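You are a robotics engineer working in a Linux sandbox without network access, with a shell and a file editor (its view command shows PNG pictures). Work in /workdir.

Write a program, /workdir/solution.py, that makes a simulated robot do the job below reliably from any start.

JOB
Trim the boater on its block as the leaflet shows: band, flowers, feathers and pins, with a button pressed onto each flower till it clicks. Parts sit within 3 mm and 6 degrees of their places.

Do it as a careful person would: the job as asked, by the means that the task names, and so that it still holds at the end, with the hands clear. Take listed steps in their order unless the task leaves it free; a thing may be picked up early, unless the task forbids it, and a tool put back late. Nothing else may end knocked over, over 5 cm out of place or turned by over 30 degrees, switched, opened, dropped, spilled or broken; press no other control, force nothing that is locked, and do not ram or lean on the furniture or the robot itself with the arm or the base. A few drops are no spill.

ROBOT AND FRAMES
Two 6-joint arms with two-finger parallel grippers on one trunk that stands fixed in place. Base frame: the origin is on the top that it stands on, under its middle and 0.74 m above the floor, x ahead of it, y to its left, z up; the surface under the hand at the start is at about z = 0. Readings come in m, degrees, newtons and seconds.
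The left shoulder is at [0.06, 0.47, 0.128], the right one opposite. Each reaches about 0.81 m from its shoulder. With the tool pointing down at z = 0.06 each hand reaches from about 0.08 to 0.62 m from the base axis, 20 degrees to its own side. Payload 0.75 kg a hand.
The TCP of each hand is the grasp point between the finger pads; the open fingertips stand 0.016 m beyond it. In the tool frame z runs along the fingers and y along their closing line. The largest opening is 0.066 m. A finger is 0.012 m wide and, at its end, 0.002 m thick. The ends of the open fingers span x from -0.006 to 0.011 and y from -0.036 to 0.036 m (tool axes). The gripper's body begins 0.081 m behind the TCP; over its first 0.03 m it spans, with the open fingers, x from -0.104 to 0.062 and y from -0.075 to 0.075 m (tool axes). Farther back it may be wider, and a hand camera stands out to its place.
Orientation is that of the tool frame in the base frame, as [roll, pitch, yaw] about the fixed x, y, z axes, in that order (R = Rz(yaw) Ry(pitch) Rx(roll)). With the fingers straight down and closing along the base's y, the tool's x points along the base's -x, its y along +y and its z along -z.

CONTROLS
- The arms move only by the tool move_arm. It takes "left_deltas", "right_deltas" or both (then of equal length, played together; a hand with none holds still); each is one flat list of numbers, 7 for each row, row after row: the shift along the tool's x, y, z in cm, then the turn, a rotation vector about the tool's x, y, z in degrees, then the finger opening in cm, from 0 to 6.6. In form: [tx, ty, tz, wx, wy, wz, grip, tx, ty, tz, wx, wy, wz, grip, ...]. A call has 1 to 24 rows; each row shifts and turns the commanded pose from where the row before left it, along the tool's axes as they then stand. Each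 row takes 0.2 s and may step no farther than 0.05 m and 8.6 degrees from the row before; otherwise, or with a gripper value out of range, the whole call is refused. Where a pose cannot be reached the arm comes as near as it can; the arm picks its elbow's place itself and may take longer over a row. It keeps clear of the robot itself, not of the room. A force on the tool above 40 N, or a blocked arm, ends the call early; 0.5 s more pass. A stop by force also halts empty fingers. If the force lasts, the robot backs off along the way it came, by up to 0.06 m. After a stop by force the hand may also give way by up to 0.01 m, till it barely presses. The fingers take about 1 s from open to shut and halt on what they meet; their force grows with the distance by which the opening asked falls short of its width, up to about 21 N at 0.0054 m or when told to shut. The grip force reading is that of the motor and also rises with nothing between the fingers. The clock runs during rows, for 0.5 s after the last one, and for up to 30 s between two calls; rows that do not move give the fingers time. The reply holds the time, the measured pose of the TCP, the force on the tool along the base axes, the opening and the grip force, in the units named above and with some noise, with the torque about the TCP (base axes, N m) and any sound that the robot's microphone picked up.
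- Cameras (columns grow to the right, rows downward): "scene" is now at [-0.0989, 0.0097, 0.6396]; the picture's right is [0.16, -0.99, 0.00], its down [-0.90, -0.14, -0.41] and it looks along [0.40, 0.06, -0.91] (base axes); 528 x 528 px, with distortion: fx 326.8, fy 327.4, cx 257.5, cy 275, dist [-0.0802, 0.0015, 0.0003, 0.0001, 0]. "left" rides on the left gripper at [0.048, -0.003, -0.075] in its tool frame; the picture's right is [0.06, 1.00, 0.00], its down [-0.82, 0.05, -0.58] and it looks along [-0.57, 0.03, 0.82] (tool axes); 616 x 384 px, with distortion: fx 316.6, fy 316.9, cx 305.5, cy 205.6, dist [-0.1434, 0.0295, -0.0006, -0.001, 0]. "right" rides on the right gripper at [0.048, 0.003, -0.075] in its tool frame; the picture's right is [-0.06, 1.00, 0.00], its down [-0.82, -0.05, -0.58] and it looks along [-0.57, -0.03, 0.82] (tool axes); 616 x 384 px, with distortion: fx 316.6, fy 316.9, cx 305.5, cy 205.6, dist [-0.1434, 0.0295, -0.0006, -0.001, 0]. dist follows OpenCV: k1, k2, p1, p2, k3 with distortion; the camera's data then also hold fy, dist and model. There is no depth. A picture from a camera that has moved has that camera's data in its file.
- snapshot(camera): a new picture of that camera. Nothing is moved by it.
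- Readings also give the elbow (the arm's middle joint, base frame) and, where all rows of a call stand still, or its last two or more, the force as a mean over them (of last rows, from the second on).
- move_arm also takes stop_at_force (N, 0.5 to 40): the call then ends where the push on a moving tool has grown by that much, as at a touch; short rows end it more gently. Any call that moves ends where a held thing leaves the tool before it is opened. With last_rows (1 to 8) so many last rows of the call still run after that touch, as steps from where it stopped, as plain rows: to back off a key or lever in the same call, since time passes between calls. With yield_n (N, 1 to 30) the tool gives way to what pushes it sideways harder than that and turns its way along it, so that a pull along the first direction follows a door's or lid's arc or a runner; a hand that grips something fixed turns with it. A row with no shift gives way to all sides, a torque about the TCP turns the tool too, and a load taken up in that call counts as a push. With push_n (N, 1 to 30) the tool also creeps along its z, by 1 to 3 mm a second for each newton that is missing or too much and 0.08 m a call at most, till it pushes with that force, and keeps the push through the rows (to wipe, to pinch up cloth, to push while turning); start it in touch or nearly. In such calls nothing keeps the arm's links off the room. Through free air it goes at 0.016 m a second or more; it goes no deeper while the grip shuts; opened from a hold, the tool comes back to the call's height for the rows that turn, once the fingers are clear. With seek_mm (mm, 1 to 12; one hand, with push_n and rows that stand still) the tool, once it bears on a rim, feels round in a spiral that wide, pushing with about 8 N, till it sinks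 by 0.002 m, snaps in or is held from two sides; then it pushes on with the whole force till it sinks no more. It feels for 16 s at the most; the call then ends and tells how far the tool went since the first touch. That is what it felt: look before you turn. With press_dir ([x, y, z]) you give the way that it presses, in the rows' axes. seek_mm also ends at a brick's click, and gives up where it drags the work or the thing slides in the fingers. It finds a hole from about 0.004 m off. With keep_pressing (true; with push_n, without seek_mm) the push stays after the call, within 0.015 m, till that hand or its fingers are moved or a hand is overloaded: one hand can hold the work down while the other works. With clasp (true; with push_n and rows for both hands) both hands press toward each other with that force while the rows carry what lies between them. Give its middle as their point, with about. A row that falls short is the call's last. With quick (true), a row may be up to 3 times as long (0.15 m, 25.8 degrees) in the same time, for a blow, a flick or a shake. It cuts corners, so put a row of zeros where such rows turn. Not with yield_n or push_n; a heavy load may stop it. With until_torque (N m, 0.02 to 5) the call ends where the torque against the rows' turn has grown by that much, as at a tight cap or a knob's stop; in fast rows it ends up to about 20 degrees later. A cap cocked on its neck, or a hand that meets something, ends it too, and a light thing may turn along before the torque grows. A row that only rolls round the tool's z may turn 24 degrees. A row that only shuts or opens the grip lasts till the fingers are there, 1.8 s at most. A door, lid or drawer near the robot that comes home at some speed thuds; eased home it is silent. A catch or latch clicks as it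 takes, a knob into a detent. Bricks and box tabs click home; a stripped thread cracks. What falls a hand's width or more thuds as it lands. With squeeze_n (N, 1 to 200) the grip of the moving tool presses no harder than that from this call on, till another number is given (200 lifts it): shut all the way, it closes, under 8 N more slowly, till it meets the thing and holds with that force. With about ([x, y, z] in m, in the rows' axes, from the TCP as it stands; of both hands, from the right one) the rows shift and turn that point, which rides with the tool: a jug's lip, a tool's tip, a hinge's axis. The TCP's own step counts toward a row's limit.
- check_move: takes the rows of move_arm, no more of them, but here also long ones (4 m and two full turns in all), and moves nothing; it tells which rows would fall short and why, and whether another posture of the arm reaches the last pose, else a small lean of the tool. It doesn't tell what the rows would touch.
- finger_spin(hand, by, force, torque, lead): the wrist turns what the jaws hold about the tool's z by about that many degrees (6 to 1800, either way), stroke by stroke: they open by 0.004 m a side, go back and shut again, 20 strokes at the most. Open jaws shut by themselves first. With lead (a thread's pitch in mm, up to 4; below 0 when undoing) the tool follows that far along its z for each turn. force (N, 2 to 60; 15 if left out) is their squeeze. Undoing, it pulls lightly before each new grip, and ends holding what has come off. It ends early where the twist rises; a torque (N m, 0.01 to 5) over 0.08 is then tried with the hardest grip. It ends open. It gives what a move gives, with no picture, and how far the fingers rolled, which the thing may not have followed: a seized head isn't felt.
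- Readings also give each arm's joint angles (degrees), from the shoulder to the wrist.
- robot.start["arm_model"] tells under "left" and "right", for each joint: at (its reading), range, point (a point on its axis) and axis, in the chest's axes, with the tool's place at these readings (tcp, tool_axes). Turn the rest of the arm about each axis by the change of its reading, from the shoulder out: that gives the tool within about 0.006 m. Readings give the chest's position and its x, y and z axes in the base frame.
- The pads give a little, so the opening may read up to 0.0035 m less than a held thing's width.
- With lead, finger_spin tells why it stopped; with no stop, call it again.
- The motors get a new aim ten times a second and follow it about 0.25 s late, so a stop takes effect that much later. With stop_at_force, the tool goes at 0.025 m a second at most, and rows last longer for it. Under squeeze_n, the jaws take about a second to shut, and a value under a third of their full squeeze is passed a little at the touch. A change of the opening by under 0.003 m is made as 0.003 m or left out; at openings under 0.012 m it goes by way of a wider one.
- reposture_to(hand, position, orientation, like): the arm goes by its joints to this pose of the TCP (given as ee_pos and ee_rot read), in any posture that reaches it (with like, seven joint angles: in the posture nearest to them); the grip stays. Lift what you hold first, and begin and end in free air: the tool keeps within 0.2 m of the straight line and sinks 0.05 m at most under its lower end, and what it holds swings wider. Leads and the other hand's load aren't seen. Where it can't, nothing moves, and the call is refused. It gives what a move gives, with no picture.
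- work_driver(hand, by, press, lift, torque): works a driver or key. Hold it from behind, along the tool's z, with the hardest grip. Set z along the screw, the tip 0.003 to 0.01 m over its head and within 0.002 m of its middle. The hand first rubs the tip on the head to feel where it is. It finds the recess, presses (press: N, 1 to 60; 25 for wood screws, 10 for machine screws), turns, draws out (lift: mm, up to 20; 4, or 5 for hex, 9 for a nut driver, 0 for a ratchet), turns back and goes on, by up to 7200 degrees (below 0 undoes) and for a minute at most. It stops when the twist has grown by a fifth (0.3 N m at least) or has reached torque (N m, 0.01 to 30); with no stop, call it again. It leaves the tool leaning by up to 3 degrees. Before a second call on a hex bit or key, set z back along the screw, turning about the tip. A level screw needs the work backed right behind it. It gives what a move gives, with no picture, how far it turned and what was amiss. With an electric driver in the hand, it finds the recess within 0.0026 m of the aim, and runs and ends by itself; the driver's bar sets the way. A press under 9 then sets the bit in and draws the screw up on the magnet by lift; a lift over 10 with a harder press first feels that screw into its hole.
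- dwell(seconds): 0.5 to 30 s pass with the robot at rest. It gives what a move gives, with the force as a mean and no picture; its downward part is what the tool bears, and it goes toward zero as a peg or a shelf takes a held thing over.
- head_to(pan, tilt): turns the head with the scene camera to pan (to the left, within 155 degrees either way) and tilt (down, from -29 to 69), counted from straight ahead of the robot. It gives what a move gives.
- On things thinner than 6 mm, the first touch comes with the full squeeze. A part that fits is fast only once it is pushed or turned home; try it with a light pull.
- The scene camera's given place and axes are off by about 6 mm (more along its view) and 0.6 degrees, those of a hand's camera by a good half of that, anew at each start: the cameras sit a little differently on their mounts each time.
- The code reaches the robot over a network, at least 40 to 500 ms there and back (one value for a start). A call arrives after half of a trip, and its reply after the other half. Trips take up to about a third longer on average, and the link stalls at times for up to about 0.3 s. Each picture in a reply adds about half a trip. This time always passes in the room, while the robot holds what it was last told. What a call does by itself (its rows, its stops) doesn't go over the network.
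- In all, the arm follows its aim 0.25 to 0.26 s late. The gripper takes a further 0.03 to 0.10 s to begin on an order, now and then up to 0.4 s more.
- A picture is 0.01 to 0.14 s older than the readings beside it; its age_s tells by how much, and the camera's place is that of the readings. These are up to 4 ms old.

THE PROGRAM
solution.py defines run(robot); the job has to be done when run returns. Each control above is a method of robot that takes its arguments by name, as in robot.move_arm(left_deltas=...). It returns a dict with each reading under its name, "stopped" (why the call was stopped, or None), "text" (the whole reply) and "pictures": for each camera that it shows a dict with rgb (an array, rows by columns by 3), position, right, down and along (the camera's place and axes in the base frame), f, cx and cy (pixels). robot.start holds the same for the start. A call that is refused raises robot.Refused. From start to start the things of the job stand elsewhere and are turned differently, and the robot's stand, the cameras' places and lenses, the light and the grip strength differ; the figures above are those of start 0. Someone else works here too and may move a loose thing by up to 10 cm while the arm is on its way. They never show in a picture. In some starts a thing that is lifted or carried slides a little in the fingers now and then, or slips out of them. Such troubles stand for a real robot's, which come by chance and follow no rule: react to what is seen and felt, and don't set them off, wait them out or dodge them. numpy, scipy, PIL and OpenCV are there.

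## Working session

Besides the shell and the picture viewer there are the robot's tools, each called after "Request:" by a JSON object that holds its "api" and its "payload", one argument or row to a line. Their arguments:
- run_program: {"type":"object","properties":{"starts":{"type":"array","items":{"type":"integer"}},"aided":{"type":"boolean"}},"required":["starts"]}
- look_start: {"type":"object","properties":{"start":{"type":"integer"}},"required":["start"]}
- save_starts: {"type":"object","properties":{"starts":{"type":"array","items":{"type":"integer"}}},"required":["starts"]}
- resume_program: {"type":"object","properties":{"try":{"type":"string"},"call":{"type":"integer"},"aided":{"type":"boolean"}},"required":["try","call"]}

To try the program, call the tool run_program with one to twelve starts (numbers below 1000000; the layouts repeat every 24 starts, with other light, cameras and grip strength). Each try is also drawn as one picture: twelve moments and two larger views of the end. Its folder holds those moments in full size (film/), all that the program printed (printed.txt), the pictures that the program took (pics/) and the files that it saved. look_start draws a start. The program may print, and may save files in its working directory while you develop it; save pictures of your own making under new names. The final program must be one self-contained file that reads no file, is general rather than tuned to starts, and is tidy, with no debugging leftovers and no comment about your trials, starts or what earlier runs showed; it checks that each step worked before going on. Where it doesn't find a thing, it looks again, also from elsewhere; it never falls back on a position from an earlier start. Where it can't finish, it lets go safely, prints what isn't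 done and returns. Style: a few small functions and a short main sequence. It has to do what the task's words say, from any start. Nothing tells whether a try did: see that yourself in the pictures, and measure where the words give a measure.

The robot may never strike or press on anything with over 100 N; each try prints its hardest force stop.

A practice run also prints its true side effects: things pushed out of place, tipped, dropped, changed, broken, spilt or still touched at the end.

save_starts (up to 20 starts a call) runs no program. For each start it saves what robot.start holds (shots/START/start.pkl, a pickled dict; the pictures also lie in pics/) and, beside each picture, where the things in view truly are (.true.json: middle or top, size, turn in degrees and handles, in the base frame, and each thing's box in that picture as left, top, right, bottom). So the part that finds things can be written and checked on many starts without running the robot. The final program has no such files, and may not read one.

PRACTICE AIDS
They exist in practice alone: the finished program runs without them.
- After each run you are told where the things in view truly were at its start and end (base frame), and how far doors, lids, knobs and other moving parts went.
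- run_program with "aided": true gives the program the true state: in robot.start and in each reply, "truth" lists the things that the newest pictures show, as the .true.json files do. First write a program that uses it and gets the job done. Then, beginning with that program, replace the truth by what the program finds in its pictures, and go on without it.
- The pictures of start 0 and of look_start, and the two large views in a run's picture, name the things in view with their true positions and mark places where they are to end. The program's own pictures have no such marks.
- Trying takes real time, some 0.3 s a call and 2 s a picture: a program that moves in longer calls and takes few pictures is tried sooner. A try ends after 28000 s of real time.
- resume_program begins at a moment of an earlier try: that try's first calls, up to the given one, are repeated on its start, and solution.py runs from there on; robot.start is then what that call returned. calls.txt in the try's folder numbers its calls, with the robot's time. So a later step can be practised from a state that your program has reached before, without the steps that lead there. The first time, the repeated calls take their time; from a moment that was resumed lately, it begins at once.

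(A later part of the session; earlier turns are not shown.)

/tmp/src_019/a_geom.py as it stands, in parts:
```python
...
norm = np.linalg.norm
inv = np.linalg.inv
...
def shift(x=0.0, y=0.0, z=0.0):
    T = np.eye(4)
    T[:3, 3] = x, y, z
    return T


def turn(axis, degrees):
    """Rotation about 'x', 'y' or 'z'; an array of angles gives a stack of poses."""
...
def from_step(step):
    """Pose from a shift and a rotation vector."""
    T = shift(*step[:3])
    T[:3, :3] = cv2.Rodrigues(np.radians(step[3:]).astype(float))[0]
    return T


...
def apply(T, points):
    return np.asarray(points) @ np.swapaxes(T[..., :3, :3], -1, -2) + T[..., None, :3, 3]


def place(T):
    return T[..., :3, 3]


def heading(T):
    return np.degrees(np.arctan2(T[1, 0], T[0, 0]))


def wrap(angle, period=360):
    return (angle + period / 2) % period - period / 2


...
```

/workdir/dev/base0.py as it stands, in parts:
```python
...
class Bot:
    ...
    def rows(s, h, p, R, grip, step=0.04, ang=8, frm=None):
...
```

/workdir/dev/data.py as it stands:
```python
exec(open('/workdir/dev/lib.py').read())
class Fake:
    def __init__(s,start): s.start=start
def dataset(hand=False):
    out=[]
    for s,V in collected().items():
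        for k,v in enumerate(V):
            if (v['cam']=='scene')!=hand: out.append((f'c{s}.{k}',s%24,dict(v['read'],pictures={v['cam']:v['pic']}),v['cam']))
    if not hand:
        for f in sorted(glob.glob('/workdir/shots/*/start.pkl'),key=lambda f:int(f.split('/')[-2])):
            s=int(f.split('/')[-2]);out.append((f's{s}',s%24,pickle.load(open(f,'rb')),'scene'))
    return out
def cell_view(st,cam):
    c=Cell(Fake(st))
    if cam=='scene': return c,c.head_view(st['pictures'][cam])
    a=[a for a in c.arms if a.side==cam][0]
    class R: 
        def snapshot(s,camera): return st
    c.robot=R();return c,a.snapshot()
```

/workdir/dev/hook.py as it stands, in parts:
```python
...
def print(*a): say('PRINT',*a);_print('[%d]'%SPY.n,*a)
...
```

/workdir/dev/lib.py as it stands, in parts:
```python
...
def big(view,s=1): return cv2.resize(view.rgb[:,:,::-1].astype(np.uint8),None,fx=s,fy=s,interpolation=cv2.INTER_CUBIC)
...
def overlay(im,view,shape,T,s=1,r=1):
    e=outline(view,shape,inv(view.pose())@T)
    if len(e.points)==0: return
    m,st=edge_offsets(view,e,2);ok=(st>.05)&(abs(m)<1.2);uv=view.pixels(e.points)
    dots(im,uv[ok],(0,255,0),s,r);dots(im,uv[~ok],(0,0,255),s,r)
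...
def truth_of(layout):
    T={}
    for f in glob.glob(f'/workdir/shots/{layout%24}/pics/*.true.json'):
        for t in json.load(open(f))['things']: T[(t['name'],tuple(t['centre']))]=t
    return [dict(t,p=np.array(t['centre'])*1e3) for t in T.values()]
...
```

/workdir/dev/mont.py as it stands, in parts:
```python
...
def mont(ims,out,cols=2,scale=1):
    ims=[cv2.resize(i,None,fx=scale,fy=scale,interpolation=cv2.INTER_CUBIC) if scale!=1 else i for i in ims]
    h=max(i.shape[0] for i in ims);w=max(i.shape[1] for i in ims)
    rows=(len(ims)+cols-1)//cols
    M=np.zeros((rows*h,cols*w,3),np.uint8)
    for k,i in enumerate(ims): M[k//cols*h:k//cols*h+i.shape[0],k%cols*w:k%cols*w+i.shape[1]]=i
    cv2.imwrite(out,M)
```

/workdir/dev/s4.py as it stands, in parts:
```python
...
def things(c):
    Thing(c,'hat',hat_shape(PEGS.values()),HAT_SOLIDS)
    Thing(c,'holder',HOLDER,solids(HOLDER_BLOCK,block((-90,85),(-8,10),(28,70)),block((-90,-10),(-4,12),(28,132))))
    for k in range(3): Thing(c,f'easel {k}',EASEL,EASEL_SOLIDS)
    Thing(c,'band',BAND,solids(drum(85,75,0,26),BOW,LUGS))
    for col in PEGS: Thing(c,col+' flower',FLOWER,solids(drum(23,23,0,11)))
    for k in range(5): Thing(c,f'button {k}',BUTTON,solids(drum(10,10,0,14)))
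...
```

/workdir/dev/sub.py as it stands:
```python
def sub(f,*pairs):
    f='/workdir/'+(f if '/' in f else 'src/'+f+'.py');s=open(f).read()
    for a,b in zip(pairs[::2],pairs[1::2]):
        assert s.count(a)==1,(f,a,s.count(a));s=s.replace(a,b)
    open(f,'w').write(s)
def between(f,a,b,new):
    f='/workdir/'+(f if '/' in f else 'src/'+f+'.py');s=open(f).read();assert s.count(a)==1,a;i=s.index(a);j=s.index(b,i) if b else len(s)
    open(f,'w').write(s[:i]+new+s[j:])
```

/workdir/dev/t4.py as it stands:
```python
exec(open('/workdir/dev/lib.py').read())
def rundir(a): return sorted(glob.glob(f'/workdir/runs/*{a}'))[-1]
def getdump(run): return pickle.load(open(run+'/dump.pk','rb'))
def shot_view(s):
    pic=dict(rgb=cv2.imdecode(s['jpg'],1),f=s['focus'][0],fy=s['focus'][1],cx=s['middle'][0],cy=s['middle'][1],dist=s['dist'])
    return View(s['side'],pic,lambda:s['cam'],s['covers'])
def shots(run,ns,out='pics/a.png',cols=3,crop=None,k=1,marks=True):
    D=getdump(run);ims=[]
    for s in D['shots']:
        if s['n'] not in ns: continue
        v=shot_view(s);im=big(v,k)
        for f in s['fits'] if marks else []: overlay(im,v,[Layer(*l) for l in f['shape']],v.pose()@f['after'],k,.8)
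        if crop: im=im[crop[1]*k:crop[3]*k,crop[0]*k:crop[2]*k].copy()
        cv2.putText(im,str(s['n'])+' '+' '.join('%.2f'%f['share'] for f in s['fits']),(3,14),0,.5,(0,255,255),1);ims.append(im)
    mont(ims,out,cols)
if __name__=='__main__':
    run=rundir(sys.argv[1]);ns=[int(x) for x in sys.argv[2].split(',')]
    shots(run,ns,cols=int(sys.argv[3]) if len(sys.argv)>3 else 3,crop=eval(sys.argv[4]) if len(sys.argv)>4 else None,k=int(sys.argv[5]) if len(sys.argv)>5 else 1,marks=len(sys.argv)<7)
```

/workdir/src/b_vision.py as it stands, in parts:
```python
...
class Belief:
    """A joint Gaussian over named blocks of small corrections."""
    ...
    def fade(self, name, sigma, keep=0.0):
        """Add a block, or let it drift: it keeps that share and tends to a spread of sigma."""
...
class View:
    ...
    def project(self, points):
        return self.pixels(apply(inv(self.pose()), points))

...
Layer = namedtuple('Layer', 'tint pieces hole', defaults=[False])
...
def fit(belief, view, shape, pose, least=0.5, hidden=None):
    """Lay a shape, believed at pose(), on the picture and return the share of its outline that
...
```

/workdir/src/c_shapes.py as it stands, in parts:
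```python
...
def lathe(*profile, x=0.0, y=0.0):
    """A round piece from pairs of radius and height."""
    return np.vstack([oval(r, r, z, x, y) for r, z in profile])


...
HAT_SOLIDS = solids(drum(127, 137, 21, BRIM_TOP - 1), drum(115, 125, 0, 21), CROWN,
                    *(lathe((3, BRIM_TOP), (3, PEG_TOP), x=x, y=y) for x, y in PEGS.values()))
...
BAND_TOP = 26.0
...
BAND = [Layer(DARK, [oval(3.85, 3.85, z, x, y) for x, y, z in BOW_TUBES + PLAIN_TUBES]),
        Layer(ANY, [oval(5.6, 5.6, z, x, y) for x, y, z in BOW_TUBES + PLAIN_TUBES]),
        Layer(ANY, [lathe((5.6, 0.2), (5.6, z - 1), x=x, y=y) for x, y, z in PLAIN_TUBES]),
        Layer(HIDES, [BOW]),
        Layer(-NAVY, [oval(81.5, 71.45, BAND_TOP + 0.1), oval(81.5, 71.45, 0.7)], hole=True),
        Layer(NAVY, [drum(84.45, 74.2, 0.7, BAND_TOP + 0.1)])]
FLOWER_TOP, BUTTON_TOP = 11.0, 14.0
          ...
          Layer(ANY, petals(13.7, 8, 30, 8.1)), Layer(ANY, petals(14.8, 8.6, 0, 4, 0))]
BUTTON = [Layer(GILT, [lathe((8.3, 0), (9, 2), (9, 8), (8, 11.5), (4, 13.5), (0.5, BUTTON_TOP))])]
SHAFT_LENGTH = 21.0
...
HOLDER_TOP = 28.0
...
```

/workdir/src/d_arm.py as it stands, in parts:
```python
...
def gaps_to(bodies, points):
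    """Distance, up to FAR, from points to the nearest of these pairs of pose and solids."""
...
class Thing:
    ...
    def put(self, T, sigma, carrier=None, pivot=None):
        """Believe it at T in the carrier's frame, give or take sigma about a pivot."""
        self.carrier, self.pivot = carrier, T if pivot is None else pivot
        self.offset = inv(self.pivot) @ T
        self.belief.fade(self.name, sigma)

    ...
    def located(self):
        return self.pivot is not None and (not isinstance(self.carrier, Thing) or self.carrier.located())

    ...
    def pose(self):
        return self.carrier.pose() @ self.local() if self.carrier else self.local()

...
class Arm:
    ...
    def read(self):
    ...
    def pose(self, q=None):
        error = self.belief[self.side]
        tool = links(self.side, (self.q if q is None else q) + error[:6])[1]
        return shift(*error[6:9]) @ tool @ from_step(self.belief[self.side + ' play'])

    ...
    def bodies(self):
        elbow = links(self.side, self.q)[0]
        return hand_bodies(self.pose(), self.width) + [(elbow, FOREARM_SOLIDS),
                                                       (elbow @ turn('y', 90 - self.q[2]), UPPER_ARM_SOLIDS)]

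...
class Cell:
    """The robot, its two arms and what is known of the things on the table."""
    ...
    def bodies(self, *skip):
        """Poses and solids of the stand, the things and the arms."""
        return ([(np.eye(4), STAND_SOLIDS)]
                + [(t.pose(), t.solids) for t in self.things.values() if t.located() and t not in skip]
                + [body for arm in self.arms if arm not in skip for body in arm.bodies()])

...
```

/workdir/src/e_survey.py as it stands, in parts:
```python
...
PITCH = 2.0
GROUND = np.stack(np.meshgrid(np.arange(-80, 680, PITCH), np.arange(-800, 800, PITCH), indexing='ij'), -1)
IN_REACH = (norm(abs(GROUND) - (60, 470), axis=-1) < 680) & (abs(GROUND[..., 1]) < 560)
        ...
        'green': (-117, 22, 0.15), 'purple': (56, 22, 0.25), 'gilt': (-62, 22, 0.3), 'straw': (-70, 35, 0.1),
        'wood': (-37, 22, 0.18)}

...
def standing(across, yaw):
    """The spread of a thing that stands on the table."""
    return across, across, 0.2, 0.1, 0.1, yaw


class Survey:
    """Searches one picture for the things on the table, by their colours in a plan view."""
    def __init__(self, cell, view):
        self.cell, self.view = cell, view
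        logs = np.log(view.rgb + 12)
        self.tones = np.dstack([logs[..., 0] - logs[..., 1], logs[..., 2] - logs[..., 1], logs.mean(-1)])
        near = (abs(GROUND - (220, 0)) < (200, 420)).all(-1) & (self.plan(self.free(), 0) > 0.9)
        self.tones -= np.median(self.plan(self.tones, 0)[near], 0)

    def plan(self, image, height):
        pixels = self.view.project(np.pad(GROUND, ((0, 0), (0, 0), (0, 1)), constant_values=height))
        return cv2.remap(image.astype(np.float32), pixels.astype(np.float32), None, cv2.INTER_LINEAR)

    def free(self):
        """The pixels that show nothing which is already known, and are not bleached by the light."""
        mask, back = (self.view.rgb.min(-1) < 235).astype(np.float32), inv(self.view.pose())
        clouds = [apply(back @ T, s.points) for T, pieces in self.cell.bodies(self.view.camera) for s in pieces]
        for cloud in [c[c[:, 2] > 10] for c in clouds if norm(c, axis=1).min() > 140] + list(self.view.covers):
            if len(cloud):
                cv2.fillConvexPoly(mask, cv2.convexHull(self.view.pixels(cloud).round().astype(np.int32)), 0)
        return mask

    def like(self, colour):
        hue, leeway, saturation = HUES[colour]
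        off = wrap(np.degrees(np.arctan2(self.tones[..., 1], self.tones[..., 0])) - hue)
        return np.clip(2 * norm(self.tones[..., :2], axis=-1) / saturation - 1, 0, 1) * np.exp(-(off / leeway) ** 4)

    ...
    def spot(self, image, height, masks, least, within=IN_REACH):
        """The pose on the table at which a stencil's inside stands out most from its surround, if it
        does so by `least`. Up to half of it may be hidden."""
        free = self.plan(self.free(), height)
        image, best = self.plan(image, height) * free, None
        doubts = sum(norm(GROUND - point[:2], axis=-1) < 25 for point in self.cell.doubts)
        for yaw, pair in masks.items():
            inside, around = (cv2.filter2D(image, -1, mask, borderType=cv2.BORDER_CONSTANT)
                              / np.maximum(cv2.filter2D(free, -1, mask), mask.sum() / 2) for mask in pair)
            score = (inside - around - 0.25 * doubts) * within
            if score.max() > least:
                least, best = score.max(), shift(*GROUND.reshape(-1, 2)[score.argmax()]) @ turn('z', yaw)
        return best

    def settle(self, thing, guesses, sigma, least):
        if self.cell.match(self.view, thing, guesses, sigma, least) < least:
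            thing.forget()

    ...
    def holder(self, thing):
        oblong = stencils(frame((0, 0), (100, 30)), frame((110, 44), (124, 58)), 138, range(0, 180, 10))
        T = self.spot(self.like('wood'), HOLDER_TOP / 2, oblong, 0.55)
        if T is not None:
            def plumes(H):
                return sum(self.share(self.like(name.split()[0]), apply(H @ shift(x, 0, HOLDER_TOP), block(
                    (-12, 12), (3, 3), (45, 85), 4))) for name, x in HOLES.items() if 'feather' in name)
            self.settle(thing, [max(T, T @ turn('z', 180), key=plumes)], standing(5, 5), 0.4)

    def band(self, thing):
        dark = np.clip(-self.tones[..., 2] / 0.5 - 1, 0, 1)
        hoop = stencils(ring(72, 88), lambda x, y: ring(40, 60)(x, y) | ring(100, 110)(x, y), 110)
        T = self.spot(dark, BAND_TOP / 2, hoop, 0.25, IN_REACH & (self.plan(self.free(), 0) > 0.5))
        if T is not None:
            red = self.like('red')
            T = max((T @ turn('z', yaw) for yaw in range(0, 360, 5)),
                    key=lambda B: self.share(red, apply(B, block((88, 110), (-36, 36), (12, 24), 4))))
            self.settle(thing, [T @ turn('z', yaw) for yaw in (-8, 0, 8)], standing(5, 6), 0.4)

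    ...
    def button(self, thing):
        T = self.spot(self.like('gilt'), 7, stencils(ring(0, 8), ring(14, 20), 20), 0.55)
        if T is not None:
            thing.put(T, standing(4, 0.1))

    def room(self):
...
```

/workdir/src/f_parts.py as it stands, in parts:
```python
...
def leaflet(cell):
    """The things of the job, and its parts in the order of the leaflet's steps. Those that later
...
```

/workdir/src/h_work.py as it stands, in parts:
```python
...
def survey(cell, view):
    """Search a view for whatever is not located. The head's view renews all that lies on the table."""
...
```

View /workdir/pics/a.png

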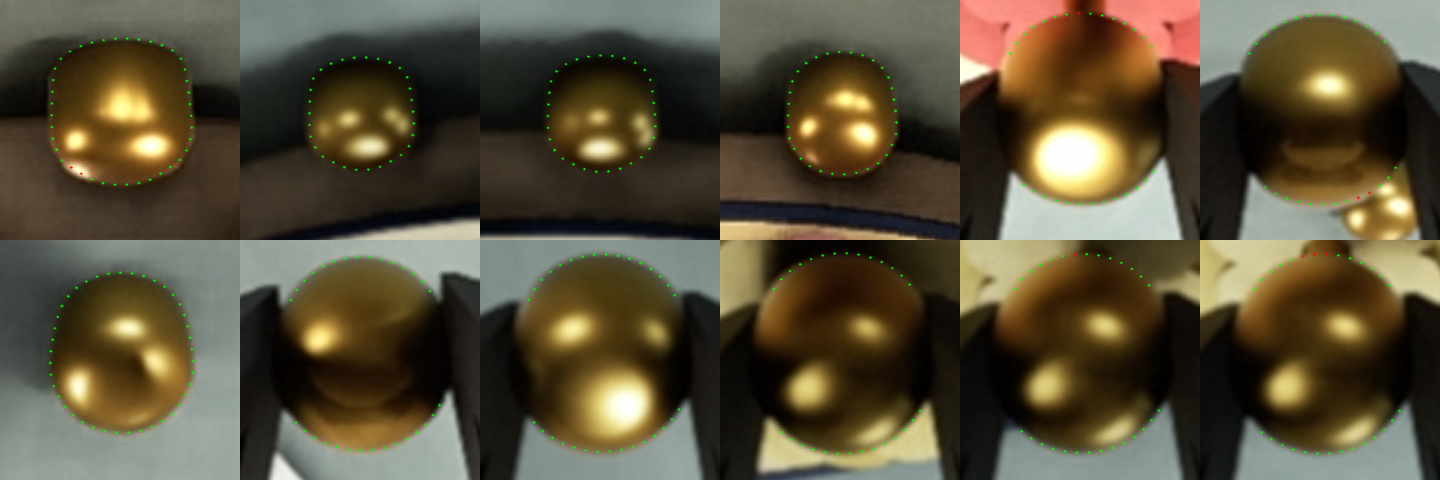

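```bash
cd /workdir && python3 - <<'P'
exec(open('dev/sub.py').read())
sub('c_shapes',"lathe((8.3, 0), (9, 2), (9, 8), (8, 11.5), (4, 13.5), (0.5, BUTTON_TOP))","lathe((8.3, 0), (8.7, 4), (8.85, 8), (8, 11), (5, 13.4), (1, BUTTON_TOP))")
P
cat > dev/f7.py <<'P'
# refit recorded fits of a shape (by its number of layers) with the present model, from where they ended
exec(open('/workdir/dev/t4.py').read().split("if __name__")[0])
what=sys.argv[1];rows=[]
for run in sys.argv[2:]:
  for R in sorted(glob.glob(f'/workdir/runs/{run}*')):
    D=getdump(R)
    for s in D['shots']:
        for f in s['fits']:
            old=[Layer(*l) for l in f['shape']]
            if what=='band' and len(old)==6: new=BAND
            else: continue
            if f['share']<.55 or s['n']>130: continue
            v=shot_view(s);b=Belief();out=[]
            for shape in (old,new):
                b.fade('f',(1,1,.5,.5,.5,1));pose=lambda:s['cam']@f['after']@from_step(b['f'])
                hid=lambda p,eye:(gaps_to([(f['world']@turn('z',90)@shift(0,0,-25),HAT_SOLIDS[2:3])],p[:,None]+np.r_[2:30:2,30:160:6][:,None]*((eye-p)/norm(eye-p,axis=1,keepdims=True))[:,None])<-.7).any(1)&(abs(f['world'][2,3]-25)<3)
                out.append((fit(b,v,shape,pose,.1,hid),b['f'].copy()))
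            rows.append([out[0][0],out[1][0],*abs(out[0][1]-out[1][1])])
    r=np.array(rows);rows=[]
    if len(r): print(R[-12:],len(r),np.round(r.mean(0),2).tolist(),'max',np.round(r.max(0)[2:],1).tolist())
P
python3 dev/f7.py band 026 022_start61; cat dev/s4.py | head -40; cat dev/s6.py | head -30
```

```text
/026_start50 22 [0.9, 0.91, 0.05, 0.02, 0.01, 0.03, 0.02, 0.04] max [1.0, 0.1, 0.1, 0.3, 0.2, 0.3]
/026_start59 25 [0.84, 0.86, 0.01, 0.01, 0.01, 0.01, 0.01, 0.03] max [0.0, 0.1, 0.1, 0.1, 0.1, 0.5]
/026_start61 23 [0.85, 0.88, 0.05, 0.03, 0.03, 0.04, 0.06, 0.06] max [0.5, 0.1, 0.3, 0.2, 0.7, 0.4]
/022_start61 23 [0.86, 0.9, 0.06, 0.02, 0.04, 0.05, 0.04, 0.1] max [0.5, 0.1, 0.3, 0.5, 0.4, 0.9]
exec(open('/workdir/dev/data.py').read())
def things(c):
    Thing(c,'hat',hat_shape(PEGS.values()),HAT_SOLIDS)
    Thing(c,'holder',HOLDER,solids(HOLDER_BLOCK,block((-90,85),(-8,10),(28,70)),block((-90,-10),(-4,12),(28,132))))
    for k in range(3): Thing(c,f'easel {k}',EASEL,EASEL_SOLIDS)
    Thing(c,'band',BAND,solids(drum(85,75,0,26),BOW,LUGS))
    for col in PEGS: Thing(c,col+' flower',FLOWER,solids(drum(23,23,0,11)))
    for k in range(5): Thing(c,f'button {k}',BUTTON,solids(drum(10,10,0,14)))
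ims=[]
for name,l,st,cam in dataset():
    if not (name.endswith('.0') if len(sys.argv)<2 else name in sys.argv[1:]): continue
    c,v=cell_view(st,cam);things(c);t0=time.time();s=Survey(c,v);line=name+' '
    tr=truth_of(l);im=big(v,1).copy()
    for t in c.things.values():
        kind=[w for w in t.name.split() if hasattr(s,w)][0]
        getattr(s,kind)(t);line+=f'{t.name[:3]} {s.last:.2f}'
        if t.located():
            key={'hat':'boater','easel':'leaflet'}.get(kind,t.name.replace(' flower',' felt') if kind=='flower' else kind)
            cand=[x['p'] for x in tr if key in x['name']]
            if kind!='easel' and cand: line+=' e%.0f'%min(norm((p-place(t.pose()))[:2]) for p in cand)
            if kind=='easel': line+=' p%.2f y%.0f'%(s.last2,t.pose()[1,3]-c['hat'].pose()[1,3])
            if kind!='button': line+=' f%.2f'%c.see(v,t,2)
            overlay(im,v,t.shape,t.pose())
        else: line+=' --'
        line+=' | '
    print(line,'%.1fs'%(time.time()-t0));ims.append(im[60:420])
mont(ims,'pics/a.png',3)
exec(open('/workdir/dev/s4.py').read().split("ims=[]")[0])
R={};ims=[]
for name,l,st,cam in dataset():
    if name[-2:] in('.1','.2'): continue
    c,v=cell_view(st,cam);things(c);s=Survey(c,v);line=''
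    tr=truth_of(l);im=big(v,1).copy()
    for t in c.things.values():
        kind=[w for w in t.name.split() if hasattr(s,w)][0]
        if t.name=='button 4': continue
        getattr(s,kind)(t)
        if t.located():
            overlay(im,v,t.shape,t.pose())
            key={'hat':'boater','easel':'leaflet'}.get(kind,t.name.replace(' flower',' felt') if kind=='flower' else kind)
            cand=[x for x in tr if key in x['name']]
            if kind!='easel' and cand:
                x=min(cand,key=lambda x:norm((x['p']-place(t.pose()))[:2]));e=norm((x['p']-place(t.pose()))[:2])
                dy=wrap(heading(t.pose())-x['yaw'],60 if kind=='flower' else 360) if kind in('flower','band','holder') else 0
                R.setdefault(t.name if kind=='flower' else kind,[]).append((s.last,e,abs(dy)))
                if e>22 or abs(dy)>9: line+=f' {t.name} {s.last:.2f} e{e:.0f} y{dy:.0f} |'
        elif kind!='easel': line+=f' {t.name} missing {s.last:.2f}|'
    if line: print(name,line);ims.append(im[60:420])
mont(ims[:12],'pics/a.png',3)
np.set_printoptions(precision=2)
for k,a in R.items(): print(k,len(a),*np.percentile(a,[0,10,50,90,100],axis=0).T)
```

```bash
cd /workdir && cat dev/data.py; cat dev/p1.py | head -50
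```

```text
exec(open('/workdir/dev/lib.py').read())
class Fake:
    def __init__(s,start): s.start=start
def dataset(hand=False):
    out=[]
    for s,V in collected().items():
        for k,v in enumerate(V):
            if (v['cam']=='scene')!=hand: out.append((f'c{s}.{k}',s%24,dict(v['read'],pictures={v['cam']:v['pic']}),v['cam']))
    if not hand:
        for f in sorted(glob.glob('/workdir/shots/*/start.pkl'),key=lambda f:int(f.split('/')[-2])):
            s=int(f.split('/')[-2]);out.append((f's{s}',s%24,pickle.load(open(f,'rb')),'scene'))
    return out
def cell_view(st,cam):
    c=Cell(Fake(st))
    if cam=='scene': return c,c.head_view(st['pictures'][cam])
    a=[a for a in c.arms if a.side==cam][0]
    class R: 
        def snapshot(s,camera): return st
    c.robot=R();return c,a.snapshot()
exec(open('/workdir/dev/data.py').read())
def world(l):
    st=pickle.load(open(f'/workdir/shots/{l}/start.pkl','rb'));c,v=cell_view(st,'scene');parts=leaflet(c);tr=truth_of(l)
    for a in c.arms: a.q=a.aim(hand_pose((200,490*SIDE[a.side],260),0))
    g=lambda n:[t for t in tr if n in t['name']]
    P=lambda t,dy=0:shift(*t['p'][:2])@turn('z',t['yaw']+dy)
    Z=standing(.1,.1);H=P(g('boater')[0],90);c['hat'].put(H,Z)
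    c['band'].put(P(g('band')[0])@shift(-3.5),Z)
    f=g('green feather')[0];c['holder'].put(P(f)@shift(75,-3),Z)
    for col in PEGS: c[col+' flower'].put(P(g(col+' felt')[0]),Z)
    for col,t in zip(PEGS,g('button')): c[col+" flower's button"].put(P(t),Z)
    m=[t for t in g('leaflet') if t['yaw']<0]
    c['easel 0'].put(P(m[0],90)@shift(-96) if m else H@shift(150,-200),Z)
    c['easel 1'].put(H@shift(234+96,290)@turn('z',180),Z);c['easel 2'].put(H@shift(150,-670),Z)
    st=np.zeros(GROUND.shape[:2],np.uint8);d=GROUND-H[:2,3];st[(abs(d[...,0])<85)&(d[...,1]<-380)]=1
    c.room=PITCH*cv2.distanceTransform(1-st,cv2.DIST_L2,3)
    return c,parts
def gname(part,g): return [k for k,x in enumerate(part.kind.grips) if x is g][0]
if __name__=='__main__':
  for l in eval(sys.argv[1]):
    c,parts=world(l);line=f'{l}: ';t0=time.time()
    for p in parts:
        try:
            S=ways_to_set(p);rest=onward(p,S);ch=choose_grip(p,rest)
            k=[i for i,w in enumerate(S) if w.arm is ch.arm and w.grip is ch.grip][0]
            line+=f'{p.name[0]}{p.name.split()[-1][0]} {ch.arm.side[0].upper()}{gname(p,ch.grip)} {ch.cost-rest[k]:.0f}+{rest[k]:.0f}'
            if S[k].cost>rest[k]+2:
                p.grip=ch.grip;p.put(inv(ch.grip.tool),IN_HAND,ch.arm,PADS)
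                if p.kind.tip: m=choose_meeting(ch.arm,p);line+=f'>H{gname(p,m.grip)} {m.cost:.0f}'+(f' {place(m.tool)} {heading(m.tool):.0f}' if l%4==0 else '')
                else: T=choose_relay(ch.arm,p);line+='>(%d,%d)'%tuple(T[:2,3])
        except Trouble as e: line+=' !!'+str(e)
        line+=' | ';p.put(p.spot,LET_GO,p.seat)
    print(line,'%.0fs'%(time.time()-t0),flush=True)
```

```bash
cd /workdir && cat > dev/s9.py <<'P'
# the whole survey on saved starts and on the runs' first head pictures; prints only what is amiss
exec(open('/workdir/dev/t4.py').read().split("if __name__")[0]);exec(open('/workdir/dev/data.py').read())
from multiprocessing import Pool
def cases():
    out=[(name,l,st,None) for name,l,st,cam in dataset() if name[-2:] not in ('.1','.2')]
    for R in sorted(glob.glob('/workdir/runs/02[26-9]*')+glob.glob('/workdir/runs/0[3-9]*')):
        if not os.path.exists(R+'/dump.pk'): continue
        D=getdump(R);s=D['shots'][0];log={n:r for n,_,_,r in D['log']}
        if s['side']=='scene': out.append(('r'+R.split('start')[1],int(R.split('start')[1])%24,dict(D['start'],**log[s['n']-1]),s))
    return out
def one(case):
    name,l,st,s=case
    if s: c=Cell(Fake(st));v=shot_view(s);v.camera=None;v.pose=lambda:s['cam']@from_step(c.belief['scene'])
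    else: c,v=cell_view(st,'scene')
    leaflet(c);survey(c,v);tr=truth_of(l);line='';im=big(v,1).copy()
    for t in c.things.values():
        kind=t.name.split()[-1]
        if t.carrier: continue
        if t.located(): overlay(im,v,t.shape,t.pose())
        if 'easel' in t.name: continue
        if not t.located(): line+=f' {t.name} missing |';continue
        cand=[x for x in tr if {'hat':'boater','flower':t.name.split()[0]+' felt'}.get(kind,kind) in x['name']]
        if not cand: continue
        x=min(cand,key=lambda x:norm((x['p']-place(t.pose()))[:2]));e=norm((x['p']-place(t.pose()))[:2])
        dy=wrap(heading(t.pose())-x['yaw'],360) if kind in('band','holder') else 0
        if e>22 or abs(dy)>12: line+=f' {t.name} WRONG e{e:.0f} y{dy:.0f} |'
    cv2.putText(im,name,(3,80),0,.6,(0,255,255),2)
    return name,line,im[60:420]
if __name__=='__main__':
    C=[c for c in cases() if len(sys.argv)<2 or c[0] in sys.argv[1:]]
    with Pool(os.cpu_count()) as p: R=p.map(one,C)
    bad=[r for r in R if r[1] or len(sys.argv)>1];print(len(R),'pictures')
    for r in bad: print(r[0],r[1])
    if bad: mont([r[2] for r in bad[:9]],'pics/a.png',3)
P
nproc; time OMP_NUM_THREADS=1 OPENBLAS_NUM_THREADS=1 python3 dev/s9.py 2>&1 | tail -40
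```

```text
2
57 pictures
s16  blue flower's button WRONG e348 y0 |
s18  yellow flower WRONG e162 y0 | blue flower's button WRONG e198 y0 |
s49  pink flower WRONG e790 y0 |
s58  holder WRONG e286 y67 | band WRONG e25 y2 | yellow flower WRONG e249 y0 | pink flower WRONG e29 y0 |
s59  blue flower's button WRONG e215 y0 |
s61  blue flower's button missing |
s64  yellow flower's button WRONG e351 y0 |
r61  blue flower's button missing |
r58  holder missing | band WRONG e16 y26 | yellow flower WRONG e24 y0 | pink flower WRONG e24 y0 |
r59  blue flower's button missing |
r61  blue flower's button missing |
real	3m0.195s
user	5m15.338s
sys	0m1.926s
```

```bash
cd /workdir && cat > dev/s10.py <<'P'
exec(open('/workdir/dev/s9.py').read().split("if __name__=='__main__':\n    C=")[0])
ims=[]
for name,l,st,s in [c for c in cases() if c[0] in sys.argv[1:]]:
    if s: c=Cell(Fake(st));v=shot_view(s);v.camera=None
    else: c,v=cell_view(st,'scene')
    leaflet(c);S=Survey(c,v)
    hsv=np.dstack([(np.degrees(np.arctan2(S.tones[...,1],S.tones[...,0]))*-1%360)/2,np.full(v.rgb.shape[:2],255),np.clip(norm(S.tones[...,:2],axis=-1)*500,0,255)]).astype(np.uint8)
    u=v.project(np.array([[300,0,0]]))[0].astype(int);sl=np.s_[max(u[1]-100,0):max(u[1]-100,0)+220,60:460]
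    ims+=[cv2.resize(x[sl],None,fx=1.8,fy=1.8,interpolation=cv2.INTER_CUBIC) for x in (big(v),cv2.cvtColor(hsv,cv2.COLOR_HSV2BGR))]
mont(ims,'pics/a.png',2)
P
python3 dev/s10.py r58 s18 r59 s22
```

```text
(no output)
```

View /workdir/pics/a.png

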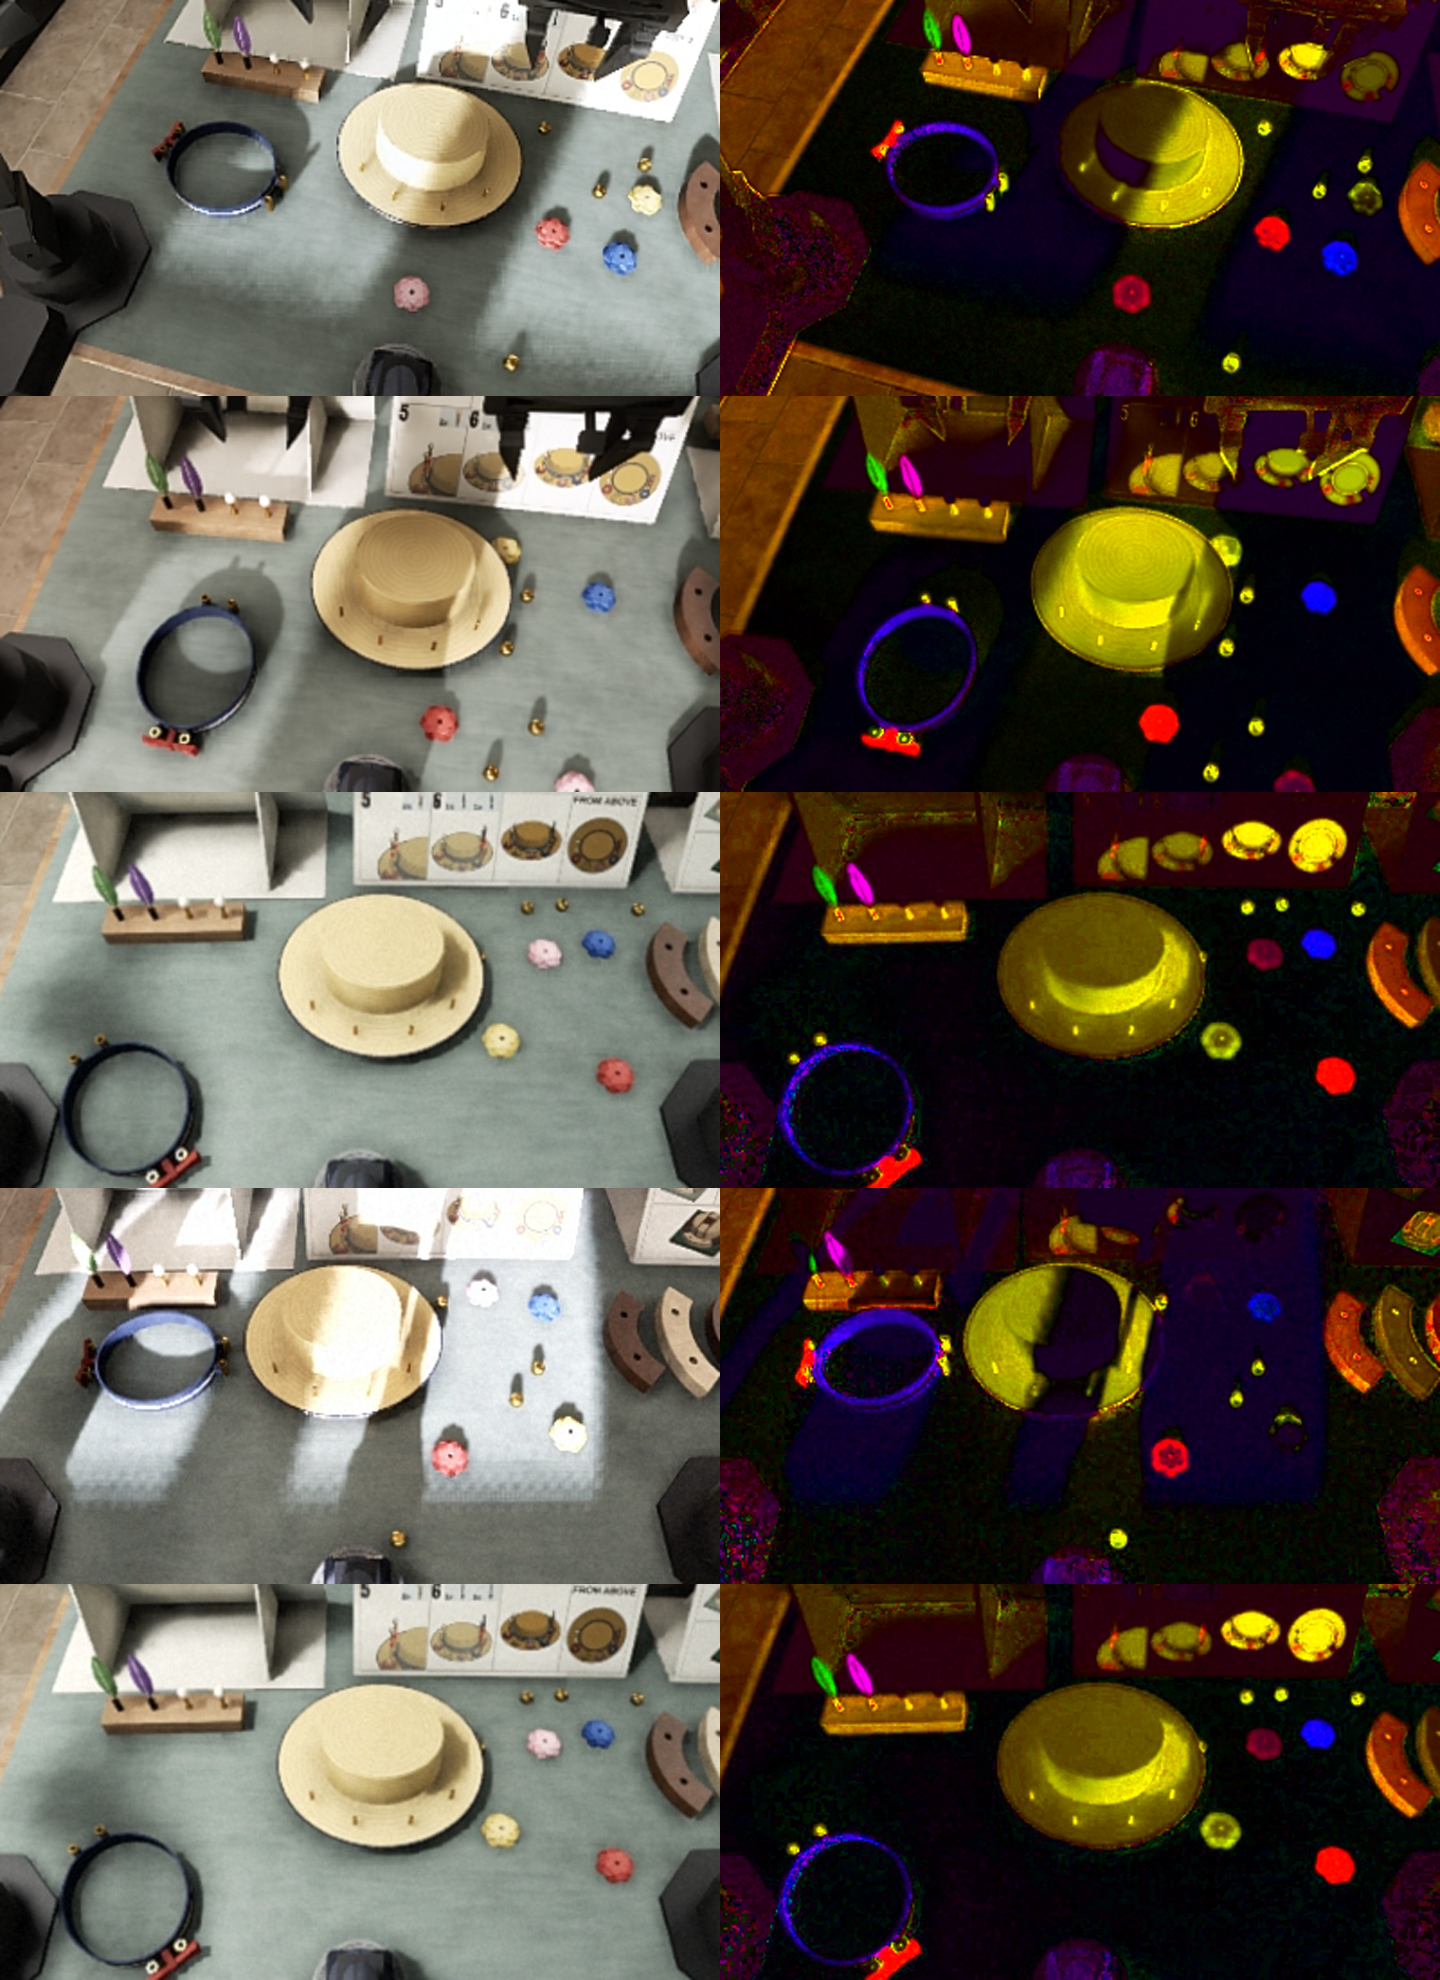

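```bash
cd /workdir && python3 - <<'P'
exec(open('dev/sub.py').read())
sub('e_survey',"""        'wood': (-37, 22, 0.18)}""","""        'wood': (-37, 22, 0.18), 'navy': (100, 28, 0.28)}
PALE = ('yellow', 'pink', 'straw', 'wood')      # colours that sunlight may bleach""",
'''        near = (abs(GROUND - (220, 0)) < (200, 420)).all(-1) & (self.plan(self.free(), 0) > 0.9)
''','''        self.bleached = np.clip((view.rgb.min(-1) - 215) / 20, 0, 1)
        near = (abs(GROUND - (220, 0)) < (200, 420)).all(-1) & (self.plan(self.free() - self.bleached, 0) > 0.9)
''',
'''"""The pixels that show nothing which is already known, and are not bleached by the light."""
        mask, back = (self.view.rgb.min(-1) < 235).astype(np.float32), inv(self.view.pose())''',
'''"""The pixels that show nothing which is already known."""
        mask, back = np.ones(self.view.rgb.shape[:2], np.float32), inv(self.view.pose())''',
'''        return np.clip(2 * norm(self.tones[..., :2], axis=-1) / saturation - 1, 0, 1) * np.exp(-(off / leeway) ** 4)''',
'''        likeness = np.clip(2 * norm(self.tones[..., :2], axis=-1) / saturation - 1, 0, 1) * np.exp(-(off / leeway) ** 4)
        return np.maximum(likeness, 0.6 * self.bleached * (colour in PALE))''',
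'''        for yaw, pair in masks.items():''','''        within = within & self.vacant()
        for yaw, pair in masks.items():''',
'''    def like(self, colour):''','''    def vacant(self):
        """The places in the plan where nothing that is already known stands."""
        mask = np.ones(GROUND.shape[:2], np.uint8)
        for T, pieces in self.cell.bodies(*self.cell.arms):
            for cloud in [apply(T, s.points) for s in pieces if apply(T, s.points)[:, 2].min() < 3]:
                cv2.fillConvexPoly(mask, cv2.convexHull(((cloud[:, :2] - GROUND[0, 0]) / PITCH)[:, ::-1].astype(np.int32)), 0)
        return mask > 0

    def like(self, colour):''',
'''        T = self.spot(self.like('wood'), HOLDER_TOP / 2, oblong, 0.55)
''','''        within = IN_REACH
        if self.cell['purple feather'].carrier is thing:
            purple = cv2.blur(self.plan(self.like('purple'), HOLDER_TOP + 60), (5, 5)) > 0.5
            within = within & (cv2.dilate(purple.astype(np.uint8), np.ones((41, 41))) > 0)
        T = self.spot(self.like('wood'), HOLDER_TOP / 2, oblong, 0.45, within)
''',
'''        dark = np.clip(-self.tones[..., 2] / 0.5 - 1, 0, 1)
''','''        dark = np.clip(-self.tones[..., 2] / 0.5 - 1, 0, 1)
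''',
"T = self.spot(dark, BAND_TOP / 2, hoop, 0.25, IN_REACH & (self.plan(self.free(), 0) > 0.5))","T = self.spot(np.maximum(self.like('navy'), 0.5 * dark), BAND_TOP / 2, hoop, 0.2)",
'''            thing.put(T, standing(4, 0.1))
''','''            self.settle(thing, [T], standing(4, 0.1), 0.7 if self.view.camera else 0)
''')
P
cat >> dev/s9.py <<'P'
P
sed -i 's/^def one(case):/_spot=Survey.spot\ndef spot(s,image,height,masks,least,within=IN_REACH):\n    T=_spot(s,image,height,masks,least,within)\n    return T\ndef one(case):/' dev/s9.py
time OMP_NUM_THREADS=1 OPENBLAS_NUM_THREADS=1 python3 dev/s9.py 2>&1 | tail -40
```

```text
57 pictures
s16  blue flower's button WRONG e349 y0 |
s18  yellow flower WRONG e170 y0 | blue flower's button missing |
s49  pink flower WRONG e790 y0 |
s58  holder missing | yellow flower WRONG e254 y0 | pink flower WRONG e256 y0 | blue flower's button missing |
s61  blue flower's button missing |
r61  blue flower's button missing |
r58  holder missing | yellow flower WRONG e267 y0 | pink flower WRONG e589 y0 | blue flower's button WRONG e339 y0 |
r59  blue flower's button missing |
r61  blue flower's button missing |
real	2m58.565s
user	5m14.818s
sys	0m1.745s
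```

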